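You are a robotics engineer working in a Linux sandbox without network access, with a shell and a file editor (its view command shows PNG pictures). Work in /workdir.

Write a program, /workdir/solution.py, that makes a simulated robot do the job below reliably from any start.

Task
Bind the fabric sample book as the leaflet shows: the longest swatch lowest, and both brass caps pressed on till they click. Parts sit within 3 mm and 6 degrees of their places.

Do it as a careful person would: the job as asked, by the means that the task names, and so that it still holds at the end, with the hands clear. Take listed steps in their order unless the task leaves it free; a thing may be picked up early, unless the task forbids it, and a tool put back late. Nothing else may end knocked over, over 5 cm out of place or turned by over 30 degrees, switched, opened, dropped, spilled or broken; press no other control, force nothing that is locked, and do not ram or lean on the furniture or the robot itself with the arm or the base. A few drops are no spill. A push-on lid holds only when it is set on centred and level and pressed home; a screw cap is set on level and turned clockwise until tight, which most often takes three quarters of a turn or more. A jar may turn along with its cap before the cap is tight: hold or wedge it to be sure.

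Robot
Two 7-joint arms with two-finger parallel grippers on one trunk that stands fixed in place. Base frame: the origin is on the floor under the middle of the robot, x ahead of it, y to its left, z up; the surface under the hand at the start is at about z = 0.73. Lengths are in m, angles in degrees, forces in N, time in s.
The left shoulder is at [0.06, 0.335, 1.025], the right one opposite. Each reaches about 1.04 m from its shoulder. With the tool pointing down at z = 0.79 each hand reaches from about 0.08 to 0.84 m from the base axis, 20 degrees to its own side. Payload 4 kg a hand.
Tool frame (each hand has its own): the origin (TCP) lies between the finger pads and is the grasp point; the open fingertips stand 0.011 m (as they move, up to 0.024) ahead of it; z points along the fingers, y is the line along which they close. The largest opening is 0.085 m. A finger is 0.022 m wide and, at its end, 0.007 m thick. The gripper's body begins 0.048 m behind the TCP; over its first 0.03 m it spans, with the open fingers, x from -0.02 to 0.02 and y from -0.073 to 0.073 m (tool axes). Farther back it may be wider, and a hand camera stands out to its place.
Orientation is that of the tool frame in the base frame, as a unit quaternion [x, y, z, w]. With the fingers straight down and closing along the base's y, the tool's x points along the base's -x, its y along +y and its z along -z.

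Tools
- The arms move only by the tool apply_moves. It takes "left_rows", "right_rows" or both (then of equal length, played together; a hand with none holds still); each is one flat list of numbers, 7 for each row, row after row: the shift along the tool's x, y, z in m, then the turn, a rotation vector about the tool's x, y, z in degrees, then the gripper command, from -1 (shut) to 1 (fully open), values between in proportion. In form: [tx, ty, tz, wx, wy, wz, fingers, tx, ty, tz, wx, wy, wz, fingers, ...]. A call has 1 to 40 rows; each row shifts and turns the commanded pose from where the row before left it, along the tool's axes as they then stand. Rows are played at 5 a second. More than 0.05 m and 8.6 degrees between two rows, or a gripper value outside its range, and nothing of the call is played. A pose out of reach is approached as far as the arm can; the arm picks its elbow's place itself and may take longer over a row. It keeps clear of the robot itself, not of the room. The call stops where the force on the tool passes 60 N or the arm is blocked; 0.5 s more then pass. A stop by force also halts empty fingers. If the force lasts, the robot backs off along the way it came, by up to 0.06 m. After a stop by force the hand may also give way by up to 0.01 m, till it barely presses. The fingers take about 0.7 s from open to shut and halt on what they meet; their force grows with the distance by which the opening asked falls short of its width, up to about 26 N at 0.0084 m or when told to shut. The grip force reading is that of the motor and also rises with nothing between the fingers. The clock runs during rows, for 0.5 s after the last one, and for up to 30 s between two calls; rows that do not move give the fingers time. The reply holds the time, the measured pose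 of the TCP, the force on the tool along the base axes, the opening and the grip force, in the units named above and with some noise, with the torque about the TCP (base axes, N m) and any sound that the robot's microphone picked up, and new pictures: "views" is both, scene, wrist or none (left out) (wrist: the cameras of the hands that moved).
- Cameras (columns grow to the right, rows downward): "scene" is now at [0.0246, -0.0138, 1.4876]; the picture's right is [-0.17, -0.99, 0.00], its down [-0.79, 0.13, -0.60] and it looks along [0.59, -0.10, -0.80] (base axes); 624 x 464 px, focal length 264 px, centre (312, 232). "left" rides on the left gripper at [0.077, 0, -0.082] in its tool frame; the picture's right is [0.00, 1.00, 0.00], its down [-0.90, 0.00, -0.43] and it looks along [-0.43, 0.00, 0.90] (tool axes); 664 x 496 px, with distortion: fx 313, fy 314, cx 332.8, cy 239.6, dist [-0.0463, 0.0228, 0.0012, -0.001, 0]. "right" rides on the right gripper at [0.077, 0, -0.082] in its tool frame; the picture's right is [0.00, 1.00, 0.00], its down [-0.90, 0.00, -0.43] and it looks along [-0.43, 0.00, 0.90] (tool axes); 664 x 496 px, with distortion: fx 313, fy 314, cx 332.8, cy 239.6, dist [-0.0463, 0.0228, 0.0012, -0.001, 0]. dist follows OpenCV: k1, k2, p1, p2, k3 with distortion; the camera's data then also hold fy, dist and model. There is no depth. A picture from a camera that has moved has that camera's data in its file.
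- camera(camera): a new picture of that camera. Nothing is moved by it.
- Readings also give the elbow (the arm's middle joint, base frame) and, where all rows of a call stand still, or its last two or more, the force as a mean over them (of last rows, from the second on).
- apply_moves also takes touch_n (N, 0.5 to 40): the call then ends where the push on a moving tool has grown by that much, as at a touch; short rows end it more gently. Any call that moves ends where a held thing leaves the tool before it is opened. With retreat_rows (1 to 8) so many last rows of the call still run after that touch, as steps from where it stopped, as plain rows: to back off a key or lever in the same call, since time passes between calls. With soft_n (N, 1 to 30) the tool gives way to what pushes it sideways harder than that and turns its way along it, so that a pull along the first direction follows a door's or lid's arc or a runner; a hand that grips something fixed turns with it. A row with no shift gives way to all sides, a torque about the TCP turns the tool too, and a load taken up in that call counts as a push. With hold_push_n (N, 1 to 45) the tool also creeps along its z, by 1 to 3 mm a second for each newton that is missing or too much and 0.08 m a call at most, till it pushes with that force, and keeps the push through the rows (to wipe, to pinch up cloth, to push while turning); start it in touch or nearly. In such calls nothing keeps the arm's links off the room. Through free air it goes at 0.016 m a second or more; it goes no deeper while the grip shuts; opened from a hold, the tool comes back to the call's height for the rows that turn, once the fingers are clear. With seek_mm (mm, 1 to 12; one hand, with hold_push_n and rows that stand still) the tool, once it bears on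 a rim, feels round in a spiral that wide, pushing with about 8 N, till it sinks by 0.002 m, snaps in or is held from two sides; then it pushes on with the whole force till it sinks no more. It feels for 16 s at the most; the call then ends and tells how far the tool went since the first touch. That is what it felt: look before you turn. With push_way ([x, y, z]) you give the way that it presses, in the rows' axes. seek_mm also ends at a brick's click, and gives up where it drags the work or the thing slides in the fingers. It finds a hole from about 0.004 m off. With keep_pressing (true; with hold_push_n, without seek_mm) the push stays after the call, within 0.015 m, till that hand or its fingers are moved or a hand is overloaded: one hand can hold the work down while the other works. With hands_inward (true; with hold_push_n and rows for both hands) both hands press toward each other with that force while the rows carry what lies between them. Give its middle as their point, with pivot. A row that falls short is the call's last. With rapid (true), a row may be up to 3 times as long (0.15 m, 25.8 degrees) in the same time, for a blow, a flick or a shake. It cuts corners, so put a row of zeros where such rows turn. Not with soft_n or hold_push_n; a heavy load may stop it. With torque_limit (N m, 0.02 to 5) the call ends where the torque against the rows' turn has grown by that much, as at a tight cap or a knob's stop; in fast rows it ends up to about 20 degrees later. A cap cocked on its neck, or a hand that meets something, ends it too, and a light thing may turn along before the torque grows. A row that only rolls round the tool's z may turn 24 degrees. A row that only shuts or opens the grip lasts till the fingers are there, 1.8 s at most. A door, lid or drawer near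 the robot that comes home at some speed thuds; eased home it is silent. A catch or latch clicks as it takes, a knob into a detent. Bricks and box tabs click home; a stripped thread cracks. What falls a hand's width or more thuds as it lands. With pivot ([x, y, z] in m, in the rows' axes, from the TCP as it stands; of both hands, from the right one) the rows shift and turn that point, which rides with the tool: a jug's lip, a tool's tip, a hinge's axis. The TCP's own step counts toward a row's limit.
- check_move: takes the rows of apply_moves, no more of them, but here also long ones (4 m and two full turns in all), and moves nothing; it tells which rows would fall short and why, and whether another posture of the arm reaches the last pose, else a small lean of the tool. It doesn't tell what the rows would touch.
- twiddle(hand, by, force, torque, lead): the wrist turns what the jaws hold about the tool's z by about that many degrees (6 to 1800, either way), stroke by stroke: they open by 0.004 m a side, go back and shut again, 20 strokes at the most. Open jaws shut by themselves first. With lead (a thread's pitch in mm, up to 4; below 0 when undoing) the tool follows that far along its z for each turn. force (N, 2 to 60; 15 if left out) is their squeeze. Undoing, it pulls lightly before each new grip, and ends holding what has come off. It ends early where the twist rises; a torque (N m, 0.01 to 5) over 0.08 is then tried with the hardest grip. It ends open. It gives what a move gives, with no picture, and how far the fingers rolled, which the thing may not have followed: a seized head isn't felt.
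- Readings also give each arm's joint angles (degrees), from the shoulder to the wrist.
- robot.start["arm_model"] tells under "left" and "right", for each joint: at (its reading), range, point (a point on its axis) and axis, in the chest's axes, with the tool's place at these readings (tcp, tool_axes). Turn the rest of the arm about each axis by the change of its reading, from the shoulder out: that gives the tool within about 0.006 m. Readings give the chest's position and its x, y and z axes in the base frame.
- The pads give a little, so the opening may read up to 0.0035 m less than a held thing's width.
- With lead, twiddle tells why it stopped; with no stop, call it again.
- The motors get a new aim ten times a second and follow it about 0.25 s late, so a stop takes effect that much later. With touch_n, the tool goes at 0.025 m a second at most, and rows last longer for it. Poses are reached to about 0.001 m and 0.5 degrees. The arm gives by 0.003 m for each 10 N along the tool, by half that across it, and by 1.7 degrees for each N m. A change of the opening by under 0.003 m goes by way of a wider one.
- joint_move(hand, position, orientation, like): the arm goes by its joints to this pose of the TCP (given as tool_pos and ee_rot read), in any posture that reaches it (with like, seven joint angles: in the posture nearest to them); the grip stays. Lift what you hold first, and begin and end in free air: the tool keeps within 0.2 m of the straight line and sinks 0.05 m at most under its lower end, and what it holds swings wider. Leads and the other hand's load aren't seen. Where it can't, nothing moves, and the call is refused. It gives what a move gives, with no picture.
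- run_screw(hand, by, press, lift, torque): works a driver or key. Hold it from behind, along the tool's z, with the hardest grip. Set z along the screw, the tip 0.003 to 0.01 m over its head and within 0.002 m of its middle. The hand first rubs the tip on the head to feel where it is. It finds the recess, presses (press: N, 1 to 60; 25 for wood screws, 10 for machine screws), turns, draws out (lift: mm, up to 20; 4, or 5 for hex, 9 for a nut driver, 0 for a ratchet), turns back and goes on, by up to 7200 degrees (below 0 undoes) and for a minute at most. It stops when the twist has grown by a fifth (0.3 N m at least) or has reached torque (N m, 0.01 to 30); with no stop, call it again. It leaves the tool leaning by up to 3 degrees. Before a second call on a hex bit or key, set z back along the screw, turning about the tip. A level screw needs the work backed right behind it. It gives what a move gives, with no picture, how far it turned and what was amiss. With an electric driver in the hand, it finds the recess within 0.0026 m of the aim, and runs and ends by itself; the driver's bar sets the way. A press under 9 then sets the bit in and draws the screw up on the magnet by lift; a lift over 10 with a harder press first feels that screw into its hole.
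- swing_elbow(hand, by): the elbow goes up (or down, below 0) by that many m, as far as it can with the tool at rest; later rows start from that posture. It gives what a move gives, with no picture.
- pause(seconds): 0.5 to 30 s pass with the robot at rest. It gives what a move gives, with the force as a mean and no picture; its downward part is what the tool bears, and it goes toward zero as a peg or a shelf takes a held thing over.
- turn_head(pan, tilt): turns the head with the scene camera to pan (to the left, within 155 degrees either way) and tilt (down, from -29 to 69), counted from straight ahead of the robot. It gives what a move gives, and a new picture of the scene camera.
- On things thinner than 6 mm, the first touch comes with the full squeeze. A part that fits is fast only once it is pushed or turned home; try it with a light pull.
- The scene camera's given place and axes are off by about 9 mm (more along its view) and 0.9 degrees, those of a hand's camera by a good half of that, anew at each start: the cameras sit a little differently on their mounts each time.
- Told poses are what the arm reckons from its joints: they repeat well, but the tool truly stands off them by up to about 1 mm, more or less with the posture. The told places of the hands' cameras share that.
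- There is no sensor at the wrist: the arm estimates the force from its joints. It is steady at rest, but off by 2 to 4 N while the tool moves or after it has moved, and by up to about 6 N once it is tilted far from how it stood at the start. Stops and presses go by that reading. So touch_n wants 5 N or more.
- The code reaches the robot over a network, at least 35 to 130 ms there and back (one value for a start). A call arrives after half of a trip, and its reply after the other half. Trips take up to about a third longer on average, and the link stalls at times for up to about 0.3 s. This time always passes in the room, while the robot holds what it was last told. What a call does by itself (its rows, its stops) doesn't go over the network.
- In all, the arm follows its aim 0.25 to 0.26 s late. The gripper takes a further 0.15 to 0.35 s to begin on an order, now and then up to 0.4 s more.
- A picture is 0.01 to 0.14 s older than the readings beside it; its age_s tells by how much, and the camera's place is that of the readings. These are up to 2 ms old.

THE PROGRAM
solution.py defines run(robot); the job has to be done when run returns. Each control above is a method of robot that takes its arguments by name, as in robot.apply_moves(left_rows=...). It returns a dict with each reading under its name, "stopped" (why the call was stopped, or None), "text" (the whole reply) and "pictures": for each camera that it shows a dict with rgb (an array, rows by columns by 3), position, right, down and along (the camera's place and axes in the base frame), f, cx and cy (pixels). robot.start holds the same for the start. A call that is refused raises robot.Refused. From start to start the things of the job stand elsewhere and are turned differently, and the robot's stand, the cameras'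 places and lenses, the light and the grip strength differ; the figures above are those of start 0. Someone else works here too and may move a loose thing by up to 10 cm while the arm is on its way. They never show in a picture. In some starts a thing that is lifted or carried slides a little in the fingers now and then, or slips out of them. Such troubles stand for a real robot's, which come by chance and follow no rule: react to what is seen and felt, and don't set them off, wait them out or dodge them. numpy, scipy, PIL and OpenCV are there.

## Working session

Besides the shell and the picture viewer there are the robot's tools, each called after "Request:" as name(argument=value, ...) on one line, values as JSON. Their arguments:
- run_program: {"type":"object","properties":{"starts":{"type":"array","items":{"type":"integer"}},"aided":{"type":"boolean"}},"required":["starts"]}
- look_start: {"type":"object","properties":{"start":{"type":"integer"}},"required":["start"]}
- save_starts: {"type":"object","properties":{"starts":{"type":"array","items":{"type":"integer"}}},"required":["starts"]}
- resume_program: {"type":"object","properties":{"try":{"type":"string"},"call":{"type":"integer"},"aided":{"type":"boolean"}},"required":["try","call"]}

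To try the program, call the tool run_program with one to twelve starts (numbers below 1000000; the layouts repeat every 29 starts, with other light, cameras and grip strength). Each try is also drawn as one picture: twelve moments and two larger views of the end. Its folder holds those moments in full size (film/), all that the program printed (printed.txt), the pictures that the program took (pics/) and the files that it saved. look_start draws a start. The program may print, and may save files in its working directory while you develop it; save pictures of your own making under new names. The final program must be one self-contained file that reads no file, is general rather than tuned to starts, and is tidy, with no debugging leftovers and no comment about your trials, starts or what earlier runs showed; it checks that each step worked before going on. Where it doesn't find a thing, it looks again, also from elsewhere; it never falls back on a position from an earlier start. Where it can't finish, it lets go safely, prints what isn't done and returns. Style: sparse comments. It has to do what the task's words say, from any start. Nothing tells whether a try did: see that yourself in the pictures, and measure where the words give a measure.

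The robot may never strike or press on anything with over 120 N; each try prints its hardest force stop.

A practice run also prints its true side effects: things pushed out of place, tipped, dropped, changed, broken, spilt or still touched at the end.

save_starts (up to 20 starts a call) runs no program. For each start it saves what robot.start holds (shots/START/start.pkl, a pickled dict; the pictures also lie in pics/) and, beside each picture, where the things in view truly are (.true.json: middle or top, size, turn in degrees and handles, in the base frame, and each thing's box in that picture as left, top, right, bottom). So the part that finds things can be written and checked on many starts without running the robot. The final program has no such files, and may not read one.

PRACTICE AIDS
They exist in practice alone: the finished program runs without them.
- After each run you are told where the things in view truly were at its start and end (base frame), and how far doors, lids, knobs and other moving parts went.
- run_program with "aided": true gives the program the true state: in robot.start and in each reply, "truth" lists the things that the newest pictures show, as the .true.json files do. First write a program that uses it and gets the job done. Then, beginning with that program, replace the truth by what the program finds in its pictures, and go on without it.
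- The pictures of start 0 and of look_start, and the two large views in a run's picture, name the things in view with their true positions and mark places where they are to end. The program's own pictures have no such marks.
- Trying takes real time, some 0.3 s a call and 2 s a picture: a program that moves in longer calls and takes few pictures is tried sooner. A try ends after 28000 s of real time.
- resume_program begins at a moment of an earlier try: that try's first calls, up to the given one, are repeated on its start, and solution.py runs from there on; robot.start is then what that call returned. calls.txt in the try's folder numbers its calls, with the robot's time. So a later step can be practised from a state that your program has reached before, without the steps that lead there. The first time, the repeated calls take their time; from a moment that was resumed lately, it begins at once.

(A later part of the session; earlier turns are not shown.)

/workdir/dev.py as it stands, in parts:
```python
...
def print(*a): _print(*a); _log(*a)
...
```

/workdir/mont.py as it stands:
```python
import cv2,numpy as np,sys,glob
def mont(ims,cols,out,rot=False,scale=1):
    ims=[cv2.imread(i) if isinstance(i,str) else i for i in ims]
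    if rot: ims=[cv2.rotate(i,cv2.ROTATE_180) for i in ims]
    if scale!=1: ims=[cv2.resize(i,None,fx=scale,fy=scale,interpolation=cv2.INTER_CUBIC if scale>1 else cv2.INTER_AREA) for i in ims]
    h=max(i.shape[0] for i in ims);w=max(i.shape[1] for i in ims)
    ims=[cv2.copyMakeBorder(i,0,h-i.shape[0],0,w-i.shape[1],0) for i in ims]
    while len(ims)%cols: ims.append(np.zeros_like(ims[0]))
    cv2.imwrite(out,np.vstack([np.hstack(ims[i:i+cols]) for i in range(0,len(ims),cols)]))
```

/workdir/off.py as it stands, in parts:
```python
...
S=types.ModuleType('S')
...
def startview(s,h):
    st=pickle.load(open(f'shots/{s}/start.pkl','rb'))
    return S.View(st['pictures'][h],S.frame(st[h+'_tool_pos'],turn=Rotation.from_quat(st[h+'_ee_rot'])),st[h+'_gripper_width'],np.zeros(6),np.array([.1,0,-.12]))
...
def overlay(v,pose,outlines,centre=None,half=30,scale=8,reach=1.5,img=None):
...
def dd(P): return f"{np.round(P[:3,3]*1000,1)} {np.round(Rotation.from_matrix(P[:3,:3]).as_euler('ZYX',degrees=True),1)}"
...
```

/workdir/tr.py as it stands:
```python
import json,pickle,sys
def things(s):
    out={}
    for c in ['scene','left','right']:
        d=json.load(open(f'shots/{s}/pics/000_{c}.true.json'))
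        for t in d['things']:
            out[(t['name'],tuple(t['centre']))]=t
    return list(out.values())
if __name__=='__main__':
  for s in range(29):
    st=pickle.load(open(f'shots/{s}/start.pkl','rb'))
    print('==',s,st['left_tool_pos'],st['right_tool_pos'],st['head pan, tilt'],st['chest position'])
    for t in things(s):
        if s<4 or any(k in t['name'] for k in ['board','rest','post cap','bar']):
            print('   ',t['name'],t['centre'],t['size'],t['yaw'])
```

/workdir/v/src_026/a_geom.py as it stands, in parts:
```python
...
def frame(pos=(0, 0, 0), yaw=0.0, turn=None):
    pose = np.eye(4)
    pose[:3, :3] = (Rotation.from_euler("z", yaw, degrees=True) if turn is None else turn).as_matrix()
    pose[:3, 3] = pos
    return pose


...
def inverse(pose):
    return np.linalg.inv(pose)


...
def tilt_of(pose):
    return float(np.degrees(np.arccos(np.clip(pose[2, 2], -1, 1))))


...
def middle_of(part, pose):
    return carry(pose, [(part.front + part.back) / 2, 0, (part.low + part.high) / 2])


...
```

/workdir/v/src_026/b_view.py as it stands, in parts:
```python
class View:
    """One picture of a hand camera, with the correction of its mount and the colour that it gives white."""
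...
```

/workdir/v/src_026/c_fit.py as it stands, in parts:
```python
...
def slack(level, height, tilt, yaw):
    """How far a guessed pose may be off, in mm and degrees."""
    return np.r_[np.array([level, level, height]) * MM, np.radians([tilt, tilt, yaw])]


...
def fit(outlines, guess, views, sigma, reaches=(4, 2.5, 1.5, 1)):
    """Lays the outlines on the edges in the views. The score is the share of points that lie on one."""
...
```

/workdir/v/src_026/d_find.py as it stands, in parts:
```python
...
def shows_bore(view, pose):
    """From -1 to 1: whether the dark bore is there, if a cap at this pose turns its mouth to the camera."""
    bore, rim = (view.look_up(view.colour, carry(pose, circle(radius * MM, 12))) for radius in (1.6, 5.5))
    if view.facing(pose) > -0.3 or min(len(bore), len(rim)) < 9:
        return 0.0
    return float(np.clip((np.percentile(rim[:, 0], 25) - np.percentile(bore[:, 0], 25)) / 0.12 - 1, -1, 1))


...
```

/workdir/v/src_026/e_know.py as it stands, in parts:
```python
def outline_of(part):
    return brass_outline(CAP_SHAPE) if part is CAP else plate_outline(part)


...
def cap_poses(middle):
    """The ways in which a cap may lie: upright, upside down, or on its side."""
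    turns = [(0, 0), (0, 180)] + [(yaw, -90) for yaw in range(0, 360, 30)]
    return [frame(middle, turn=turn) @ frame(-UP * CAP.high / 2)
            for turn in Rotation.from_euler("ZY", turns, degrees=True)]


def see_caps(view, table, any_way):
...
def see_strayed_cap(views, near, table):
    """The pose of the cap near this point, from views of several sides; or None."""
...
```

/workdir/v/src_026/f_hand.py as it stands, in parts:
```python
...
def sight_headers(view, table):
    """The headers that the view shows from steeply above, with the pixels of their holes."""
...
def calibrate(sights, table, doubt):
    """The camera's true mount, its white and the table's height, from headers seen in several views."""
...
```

View /workdir/runs/026_start3107/film.png

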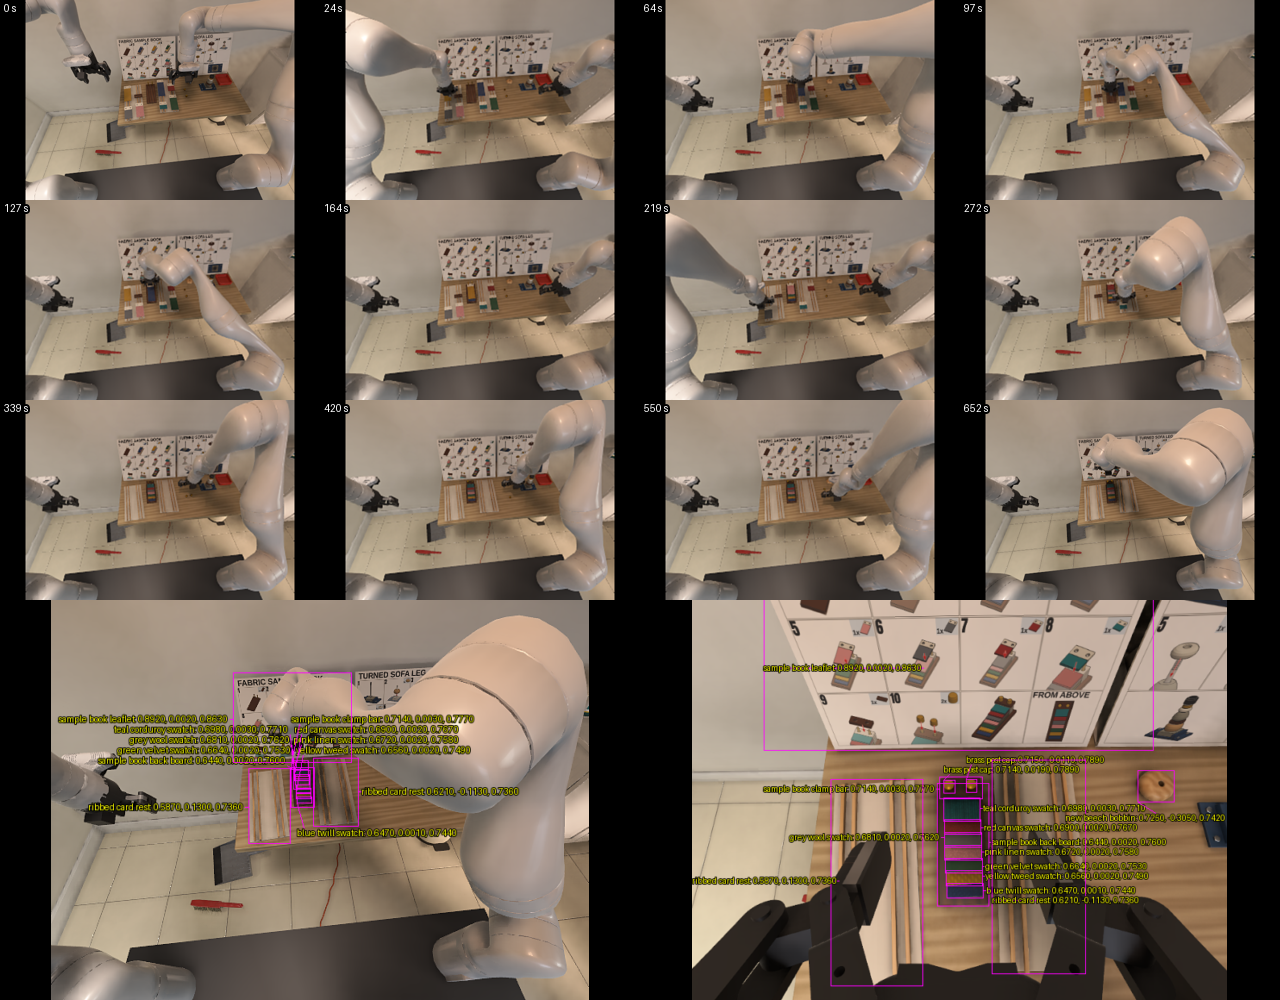

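```bash
cd /workdir && for d in runs/02[1-5]_start*; do grep adopt $d/log.txt | tail -1 | grep -o "('post', [0-9]*)"; done | sort | uniq -c; ls runs/026_start3107/pics | wc -l; ls runs/026_start3107/pics | sed -n 1,400p | grep png | tr '\n' ' '; sed -n 262,300p runs/026_start3107/calls.txt | cut -c1-200
```

```text
     19 ('post', 2)
264
000_left.png 000_right.png 000_scene.png 009_left.png 013_left.png 016_left.png 020_left.png 023_left.png 027_left.png 031_left.png 043_right.png 046_right.png 050_right.png 053_right.png 057_right.png 060_right.png 064_right.png 073_right.png 084_right.png 091_right.png 098_right.png 104_left.png 107_left.png 118_left.png 125_left.png 131_left.png 137_right.png 148_right.png 154_right.png 161_right.png 167_left.png 177_left.png 183_left.png 189_left.png 192_left.png 196_left.png 206_left.png 213_left.png 219_left.png 225_right.png 238_right.png 242_right.png 248_right.png 251_right.png 262_right.png 265_right.png 272_right.png 277_left.png 288_left.png 294_left.png 300_left.png 306_right.png 317_right.png 321_right.png 324_right.png 327_right.png 330_right.png 333_right.png 336_right.png 339_right.png 342_right.png 345_right.png 348_right.png 351_right.png 355_right.png 365_right.png 371_right.png 379_right.png 382_right.png 385_right.png 388_right.png 391_right.png 394_right.png 397_right.png 410_right.png 413_right.png 416_right.png 419_right.png 422_right.png 426_right.png 439_right.png 442_right.png 447_right.png 455_right.png 458_right.png 461_right.png 464_right.png 467_right.png 470_right.png 473_right.png 476_right.png 479_right.png 482_right.png 485_right.png 489_right.png 492_right.png 495_right.png 498_right.png 501_right.png 504_right.png 507_right.png 510_right.png 513_right.png 516_right.png 519_right.png 522_right.png 525_right.png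 528_right.png 532_right.png 535_right.png 538_right.png 551_right.png 554_right.png 557_right.png 560_right.png 564_right.png 567_right.png 582_right.png 586_right.png 589_right.png 592_right.png 611_right.png 614_right.png 617_right.png 620_right.png 637_right.png 640_right.png 643_right.png 646_right.png 656_right.png 661_right.png 669_right.png 262 311.6 s camera
263 313.4 s apply_moves
264 314.7 s apply_moves
265 315.7 s apply_moves
266 315.8 s check_move
267 317.3 s apply_moves
268 317.4 s camera
269 317.8 s check_move
270 321.1 s apply_moves
271 321.2 s check_move
272 323.7 s apply_moves
273 323.8 s camera
274 324.0 s check_move
275 325.0 s apply_moves
276 327.6 s apply_moves
277 328.5 s apply_moves
278 329.8 s apply_moves
279 331.2 s apply_moves
280 332.5 s apply_moves
281 334.1 s apply_moves
282 334.2 s check_move
283 336.3 s apply_moves
284 336.4 s camera
285 336.7 s check_move
286 339.1 s apply_moves
287 339.1 s camera
288 339.2 s check_move
289 340.6 s apply_moves
290 340.6 s camera
291 340.7 s check_move
292 342.3 s apply_moves
293 342.4 s camera
294 342.4 s check_move
295 344.1 s apply_moves
296 344.2 s camera
297 344.4 s check_move
298 346.0 s apply_moves
299 346.0 s camera
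300 346.1 s check_move
```

```bash
cd /workdir && python - <<'E'
from mont import *
ims=[]
for n in (306,317,321,324,327,330,339,342,355,365,371,379):
    im=cv2.imread(f'runs/026_start3107/pics/{n}_right.png'); cv2.putText(im,str(n),(5,25),0,0.9,(0,0,255),2); ims.append(im)
mont(ims,4,'v/a.png',scale=0.68)
E
```

```text
(no output)
```

View /workdir/v/a.png

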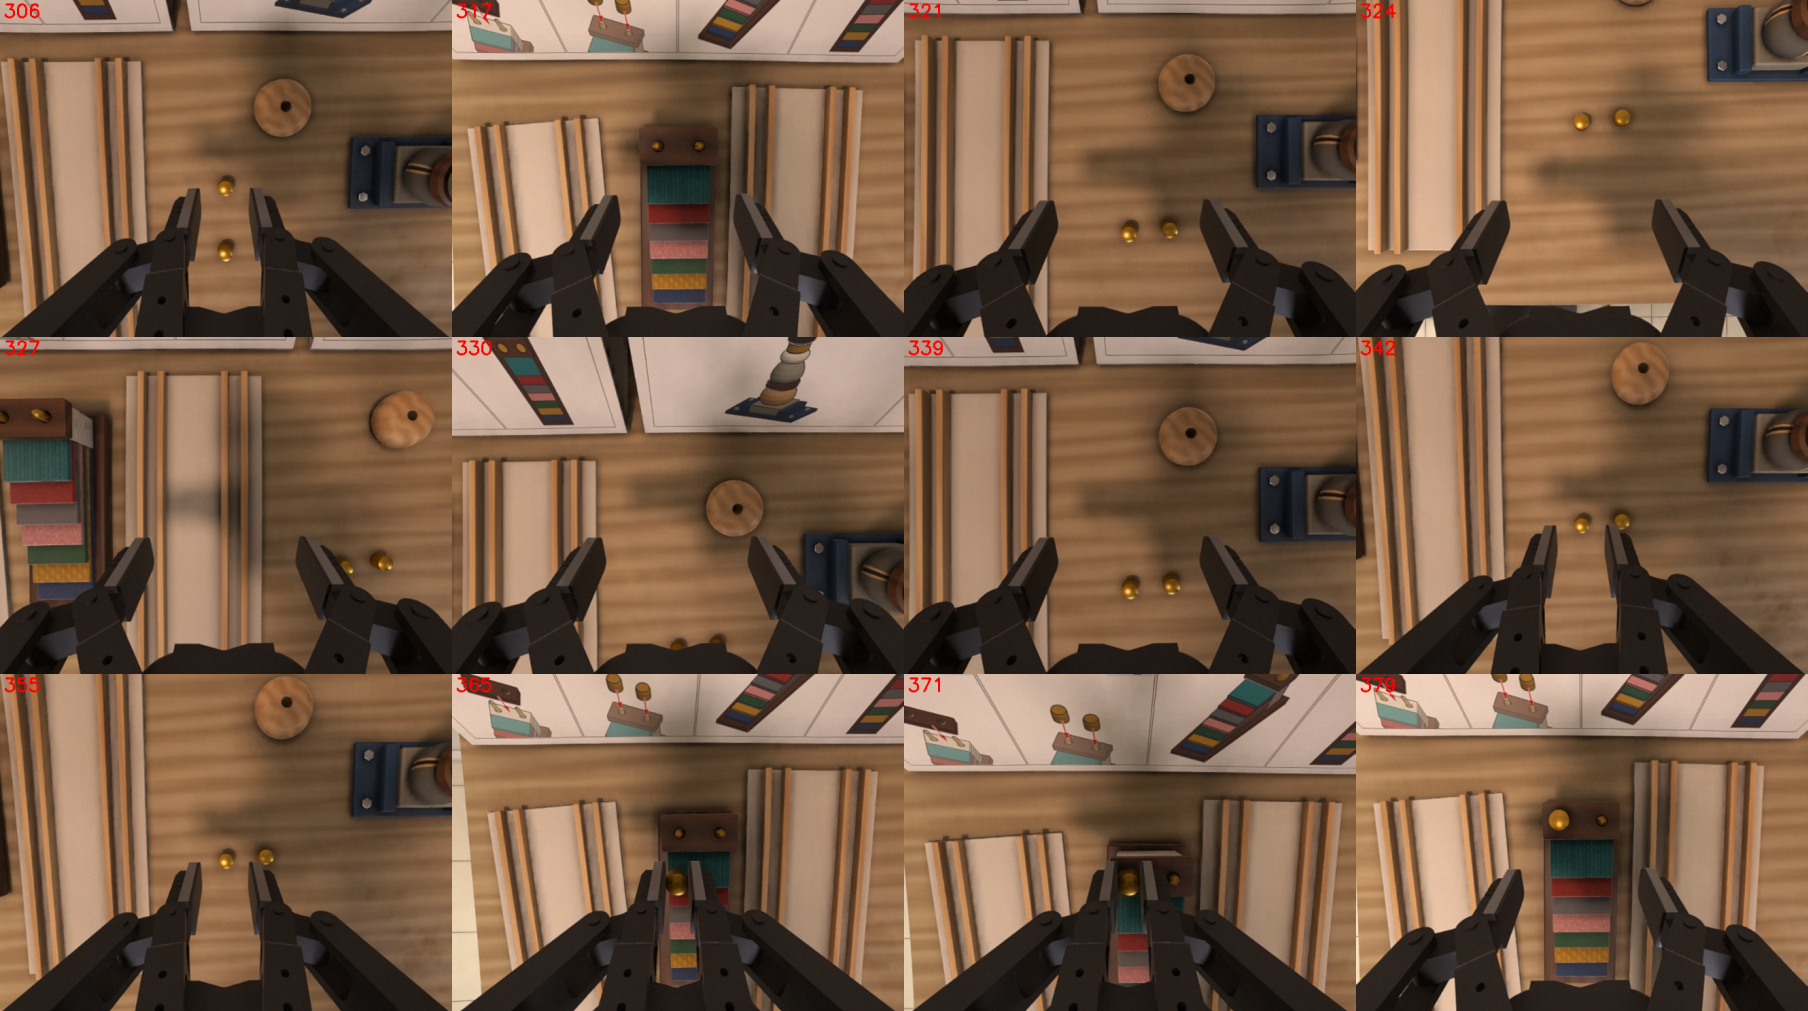

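```bash
cd /workdir && python - <<'E'
from mont import *
ims=[]
for n in (397,410,413,426,439,442,447,455,458,473,492,510,532,551,567,582,592,611,620,646):
    im=cv2.imread(f'runs/026_start3107/pics/{n}_right.png')[100:460,130:530]; cv2.putText(im,str(n),(5,25),0,0.9,(0,0,255),2); ims.append(im)
mont(ims,5,'v/a.png',scale=0.9)
E
```

```text
(no output)
```

View /workdir/v/a.png

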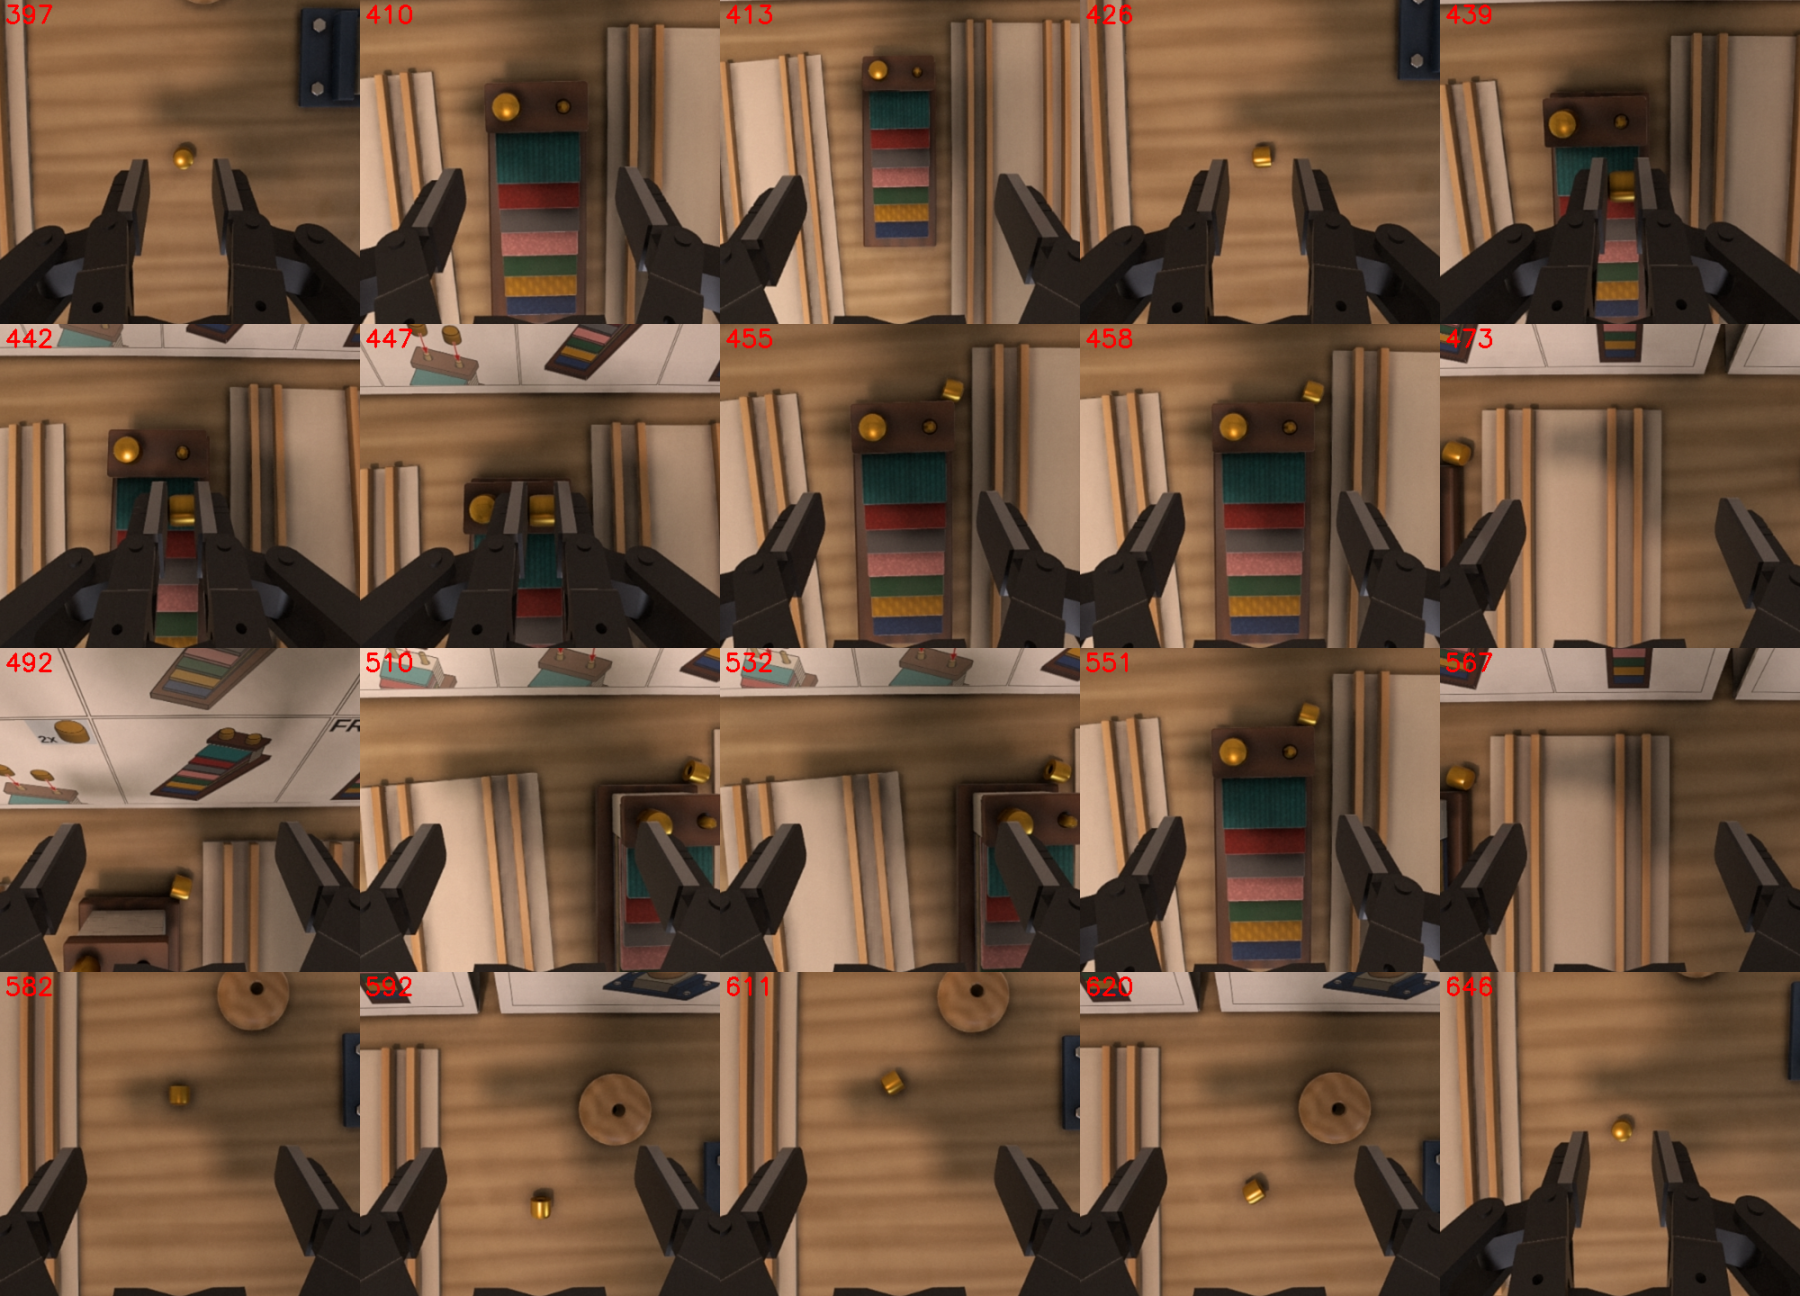

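```bash
cd /workdir && cat runs/026_start3107/pics/416_right.json | head -c 900; echo; grep -h "shut to 0.0000" runs/0[12]*/log.txt | awk '$4<0.03 && $4>0.002 {printf "%.4f\n",$4}' | sort | uniq -c
cat >> off.py <<'E'
def finalview(run,n,side,width,cal=None):
    p=json.load(open(f'/workdir/runs/{run}/pics/{n:03d}_{side}.json')); p['rgb']=cv2.imread(f'/workdir/runs/{run}/pics/{n:03d}_{side}.png')[:,:,::-1]
    st=pickle.load(open('/workdir/shots/0/start.pkl','rb')); v0=startview(0,side); cam=S.inverse(v0.tool)@v0.told
    told=S.frame(p['position'],turn=Rotation.from_matrix(np.array([p['right'],p['down'],p['along']]).T))
    return S.View(p,told@S.inverse(cam),width,*(cal[:2] if cal else (np.zeros(6),np.zeros(3))))
def finalcal(run,ns,side):
    return S.calibrate(sum((S.sight_headers(finalview(run,n,side,0.0),0.73) for n in ns),[]),0.7295,0.0002)
E
cat > t33.py <<'E'
from off import *
run='026_start3107'; cal=finalcal(run,(43,46,50,53,57,60),'right'); print(cal)
vs=[finalview(run,n,'right',0.085,cal) for n in (416,419,422)]
print([np.round(v.eye,3) for v in vs])
caps=S.see_caps(vs[0],cal[2],True); print([(dd(c.pose),c.score) for c in caps])
near=S.middle_of(S.CAP,caps[0].pose)
P=S.see_strayed_cap(vs,near,cal[2]); print(dd(P))
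mid=S.middle_of(S.CAP,P); ims=[]
for k,pose in enumerate(S.cap_poses(mid)):
    Q=S.fit([S.outline_of(S.CAP)],pose,vs,S.slack(3,4,8,10),(3,2,1.5,1.5)).pose
    fits=[S.fit([S.outline_of(S.CAP)],Q,[v],S.slack(2,0.5,1,2),(2.5,1.2,1)) for v in vs]
    print(k,f"tilt {S.tilt_of(Q):.0f} mouth {np.degrees(np.arctan2(-Q[1,2],-Q[0,2])):.0f}",np.round(S.middle_of(S.CAP,Q)*1000,1),[round(f.score,2) for f in fits],[round(S.shows_bore(v,f.pose),1) for v,f in zip(vs,fits)])
    if k in(0,5,11): ims+=[overlay(v,f.pose,[S.outline_of(S.CAP)],centre=mid,half=22,scale=7) for v,f in zip(vs,fits)]
mont(ims,3,'v/a.png')
E
python t33.py
```

```text
{"position": [0.5767, -0.2791, 0.9206], "right": [-0.0026, -1.0, 0.0009], "down": [-1.0, 0.0026, 0.0022], "along": [-0.0022, -0.0009, -1.0], "f": 313.0, "cx": 332.8, "cy": 239.6, "fy": 314.0, "dist": [-0.0463, 0.0228, 0.0012, -0.001, 0], "model": "radial", "age_s": 0.106}
      1 0.0128
      1 0.0139
      8 0.0143
      4 0.0144
      4 0.0145
     27 0.0147
     66 0.0148
     25 0.0149
     10 0.0150
      1 0.0152
      1 0.0153
      1 0.0177
(array([ 0.00128994,  0.00187716, -0.00702145,  0.00690445,  0.00155959,
        0.00817956]), array([5.3895106, 5.197156 , 5.0138316], dtype=float32), np.float64(0.7293297975191058))
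[array([ 0.575, -0.28 ,  0.928]), array([ 0.574, -0.168,  0.927]), array([ 0.655, -0.279,  0.927])]
[('[ 575.1 -276.7  729.3] [-0. -0.  0.]', 0.925)]
[ 574.9 -276.3  733.1] [0. 0. 0.]
0 tilt 5 mouth 111 [ 574.9 -276.3  739.6] [0.88, 0.9, 0.88] [0.0, 0.0, 0.0]
1 tilt 177 mouth -89 [ 575.  -276.1  737.4] [0.94, 0.91, 0.89] [-1.0, -1.0, -1.0]
2 tilt 82 mouth 6 [ 574.4 -277.3  735.5] [0.63, 0.96, 0.58] [0.0, 0.0, 0.0]
3 tilt 87 mouth 18 [ 574.7 -277.5  734.5] [0.53, 0.97, 0.68] [0.0, 0.0, 0.0]
4 tilt 90 mouth 68 [ 575.  -278.4  734.9] [0.5, 0.94, 0.69] [0.0, -1.0, 0.0]
5 tilt 87 mouth 88 [ 575.5 -276.8  737.6] [0.66, 0.94, 0.89] [0.0, -1.0, 0.0]
6 tilt 88 mouth 118 [ 574.3 -277.3  737. ] [0.47, 0.72, 0.54] [0.0, -1.0, 0.0]
7 tilt 100 mouth 169 [ 575.7 -276.8  736.7] [0.76, 1.0, 0.73] [0.0, 0.0, 0.0]
8 tilt 94 mouth -175 [ 575.9 -276.4  737.4] [0.68, 1.0, 0.75] [0.0, 0.0, 0.0]
9 tilt 92 mouth -168 [ 576.  -276.2  737.4] [0.66, 0.99, 0.74] [0.0, 0.0, 0.0]
10 tilt 94 mouth -119 [ 574.1 -277.3  735.5] [0.46, 0.69, 0.47] [0.0, 0.0, 0.0]
11 tilt 94 mouth -84 [ 574.7 -275.3  737.5] [0.74, 1.0, 0.79] [0.0, 0.0, 0.0]
12 tilt 93 mouth -80 [ 574.5 -275.3  737.5] [0.67, 0.96, 0.77] [0.0, 0.0, 0.0]
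13 tilt 88 mouth -9 [ 574.8 -277.   734.8] [0.53, 0.96, 0.72] [0.0, 0.0, -1.0]
```

View /workdir/v/a.png

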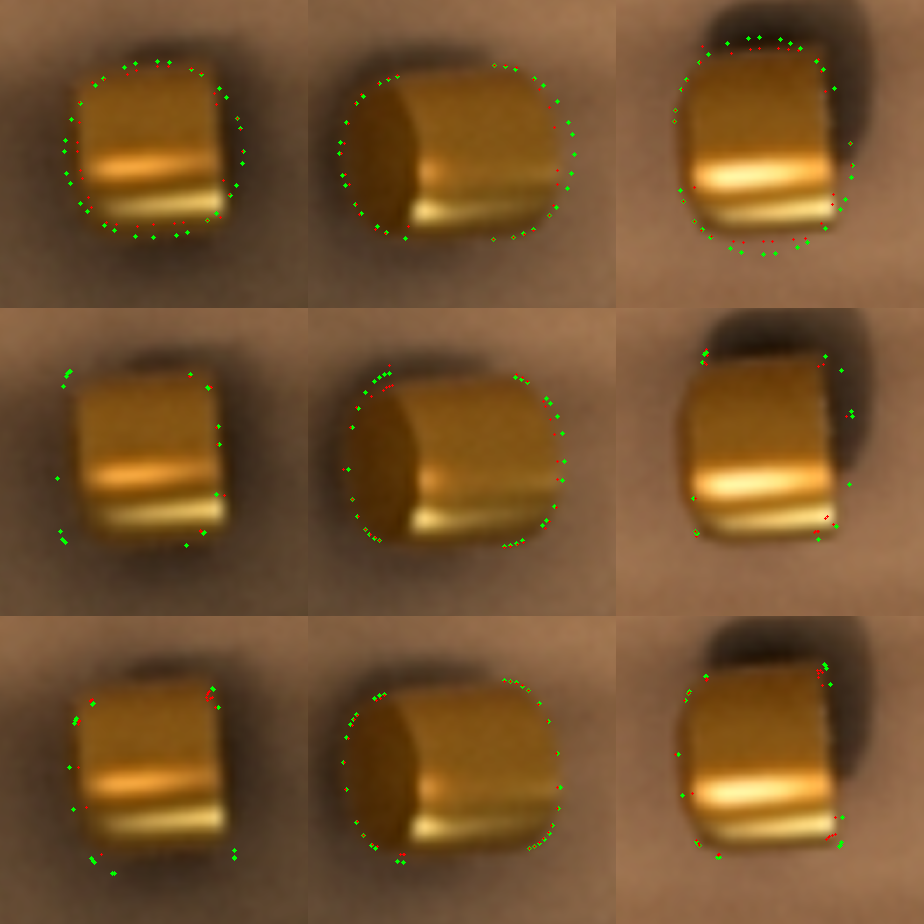

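```bash
cd /workdir && ls && wc -l src/*.py solution.py && diff solution.py v/solution_026.py && echo same; cat t33.py; cat off.py
```

```text
body.py
build.sh
cal0r.pkl
capl.sh
dev.py
e1.py
e2.py
e3.py
e4.py
e5.py
e6.py
e7.py
e8.py
ed.py
exam.py
geo.py
lib0.py
lint.py
log.sh
mont.py
off.py
pics
runs
short.sh
shots
show.py
sim.py
solution.py
src
start0
t1.py
t10.py
t11.py
t12.py
t13.py
t14.py
t15.py
t16.py
t17.py
t18.py
t19.py
t2.py
t20.py
t21.py
t22.py
t23.py
t24.py
t25.py
t26.py
t27.py
t28.py
t29.py
t3.py
t30.py
t31.py
t32.py
t33.py
t4.py
t5.py
t6.py
t7.py
t8.py
t9.py
tr.py
v
   169 src/a_geom.py
    88 src/b_view.py
   146 src/c_fit.py
   171 src/d_find.py
   200 src/e_know.py
   224 src/f_hand.py
   220 src/g_plan.py
   607 src/h_job.py
  1825 solution.py
  3650 total
same
from off import *
run='026_start3107'; cal=finalcal(run,(43,46,50,53,57,60),'right'); print(cal)
vs=[finalview(run,n,'right',0.085,cal) for n in (416,419,422)]
print([np.round(v.eye,3) for v in vs])
caps=S.see_caps(vs[0],cal[2],True); print([(dd(c.pose),c.score) for c in caps])
near=S.middle_of(S.CAP,caps[0].pose)
P=S.see_strayed_cap(vs,near,cal[2]); print(dd(P))
mid=S.middle_of(S.CAP,P); ims=[]
for k,pose in enumerate(S.cap_poses(mid)):
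    Q=S.fit([S.outline_of(S.CAP)],pose,vs,S.slack(3,4,8,10),(3,2,1.5,1.5)).pose
    fits=[S.fit([S.outline_of(S.CAP)],Q,[v],S.slack(2,0.5,1,2),(2.5,1.2,1)) for v in vs]
    print(k,f"tilt {S.tilt_of(Q):.0f} mouth {np.degrees(np.arctan2(-Q[1,2],-Q[0,2])):.0f}",np.round(S.middle_of(S.CAP,Q)*1000,1),[round(f.score,2) for f in fits],[round(S.shows_bore(v,f.pose),1) for v,f in zip(vs,fits)])
    if k in(0,5,11): ims+=[overlay(v,f.pose,[S.outline_of(S.CAP)],centre=mid,half=22,scale=7) for v,f in zip(vs,fits)]
mont(ims,3,'v/a.png')
import pickle,glob,numpy as np,cv2,sys,types,json
from scipy.spatial.transform import Rotation
from mont import mont
from tr import things
S=types.ModuleType('S')
exec(compile(''.join(open(f).read() for f in sorted(glob.glob('/workdir/src/[a-z]_*.py'))),'S','exec'),S.__dict__)
def startview(s,h):
    st=pickle.load(open(f'shots/{s}/start.pkl','rb'))
    return S.View(st['pictures'][h],S.frame(st[h+'_tool_pos'],turn=Rotation.from_quat(st[h+'_ee_rot'])),st[h+'_gripper_width'],np.zeros(6),np.array([.1,0,-.12]))
def oldview(f,mount=np.zeros(6)):
    o=pickle.load(open(f,'rb')); p=list(o['pictures'].values())[0]
    return S.View(p,S.frame(o['tool'][0],turn=Rotation.from_quat(o['tool'][1])),o['width'],mount)
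def truepose(t):
    a=t['yaw']+90; c=np.array(t['centre'],float)
    if 'swatch' in t['name']: return S.frame(c,a)@S.frame([t['size'][1]/2-0.013,0,-0.002])
    if 'board' in t['name']: return S.frame(c,a)@S.frame([0.07,0,-0.018])
    if 'bar' in t['name']: return S.frame(c,a)@S.frame([0,0,-0.004])
    return S.frame(c,a)@S.frame([0,0,-0.0063])
def bgr(v): return np.ascontiguousarray(v.picture['rgb'][:,:,::-1])
def overlay(v,pose,outlines,centre=None,half=30,scale=8,reach=1.5,img=None):
    im=bgr(v) if img is None else img
    c=v.project(pose[:3,3]) if centre is None else v.project(np.array(centre))
    M=np.array([[scale,0,(half-c[0])*scale],[0,scale,(half-c[1])*scale]],float)
    out=cv2.warpAffine(im,M,(2*half*scale,2*half*scale),flags=cv2.INTER_CUBIC)
    for o in outlines:
        E=S.seek_edges(v,pose,o,reach*0.001)
        if not E: continue
        _,pts,n,e,st,_=E
        for a,b,s in zip(v.project(S.carry(pose,pts)),e,st):
            cv2.circle(out,tuple(np.round(M@[*a,1]).astype(int)),2,(0,255,0),-1)
            if s>0.25: cv2.circle(out,tuple(np.round(M@[*b,1]).astype(int)),1,(0,0,255),-1)
    return out
def loadv(run,n):
    d=pickle.load(open((glob.glob(f'/workdir/runs/{run}/v{n:03d}.pkl')+glob.glob(f'/workdir/runs/{run}_*/v{n:03d}.pkl'))[0],'rb')); p=dict(d['pic']); p['rgb']=cv2.imdecode(d['png'],1)
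    v=S.View(p,d['tool'],d['width'],d['mount'],d.get('white',{'012_start2':np.array([.15,0,-.22]),'012_start11':np.array([.13,0,-.23])}.get(run,np.array([.11,0,-.11])))); v.d=d; return v
def part(name): return [p for p in S.LAYERS+[S.CAP,S.BOARD] if name in p.name][0]
def dd(P): return f"{np.round(P[:3,3]*1000,1)} {np.round(Rotation.from_matrix(P[:3,:3]).as_euler('ZYX',degrees=True),1)}"
np.set_printoptions(suppress=True)
def finalview(run,n,side,width,cal=None):
    p=json.load(open(f'/workdir/runs/{run}/pics/{n:03d}_{side}.json')); p['rgb']=cv2.imread(f'/workdir/runs/{run}/pics/{n:03d}_{side}.png')[:,:,::-1]
    st=pickle.load(open('/workdir/shots/0/start.pkl','rb')); v0=startview(0,side); cam=S.inverse(v0.tool)@v0.told
    told=S.frame(p['position'],turn=Rotation.from_matrix(np.array([p['right'],p['down'],p['along']]).T))
    return S.View(p,told@S.inverse(cam),width,*(cal[:2] if cal else (np.zeros(6),np.zeros(3))))
def finalcal(run,ns,side):
    return S.calibrate(sum((S.sight_headers(finalview(run,n,side,0.0),0.73) for n in ns),[]),0.7295,0.0002)
```

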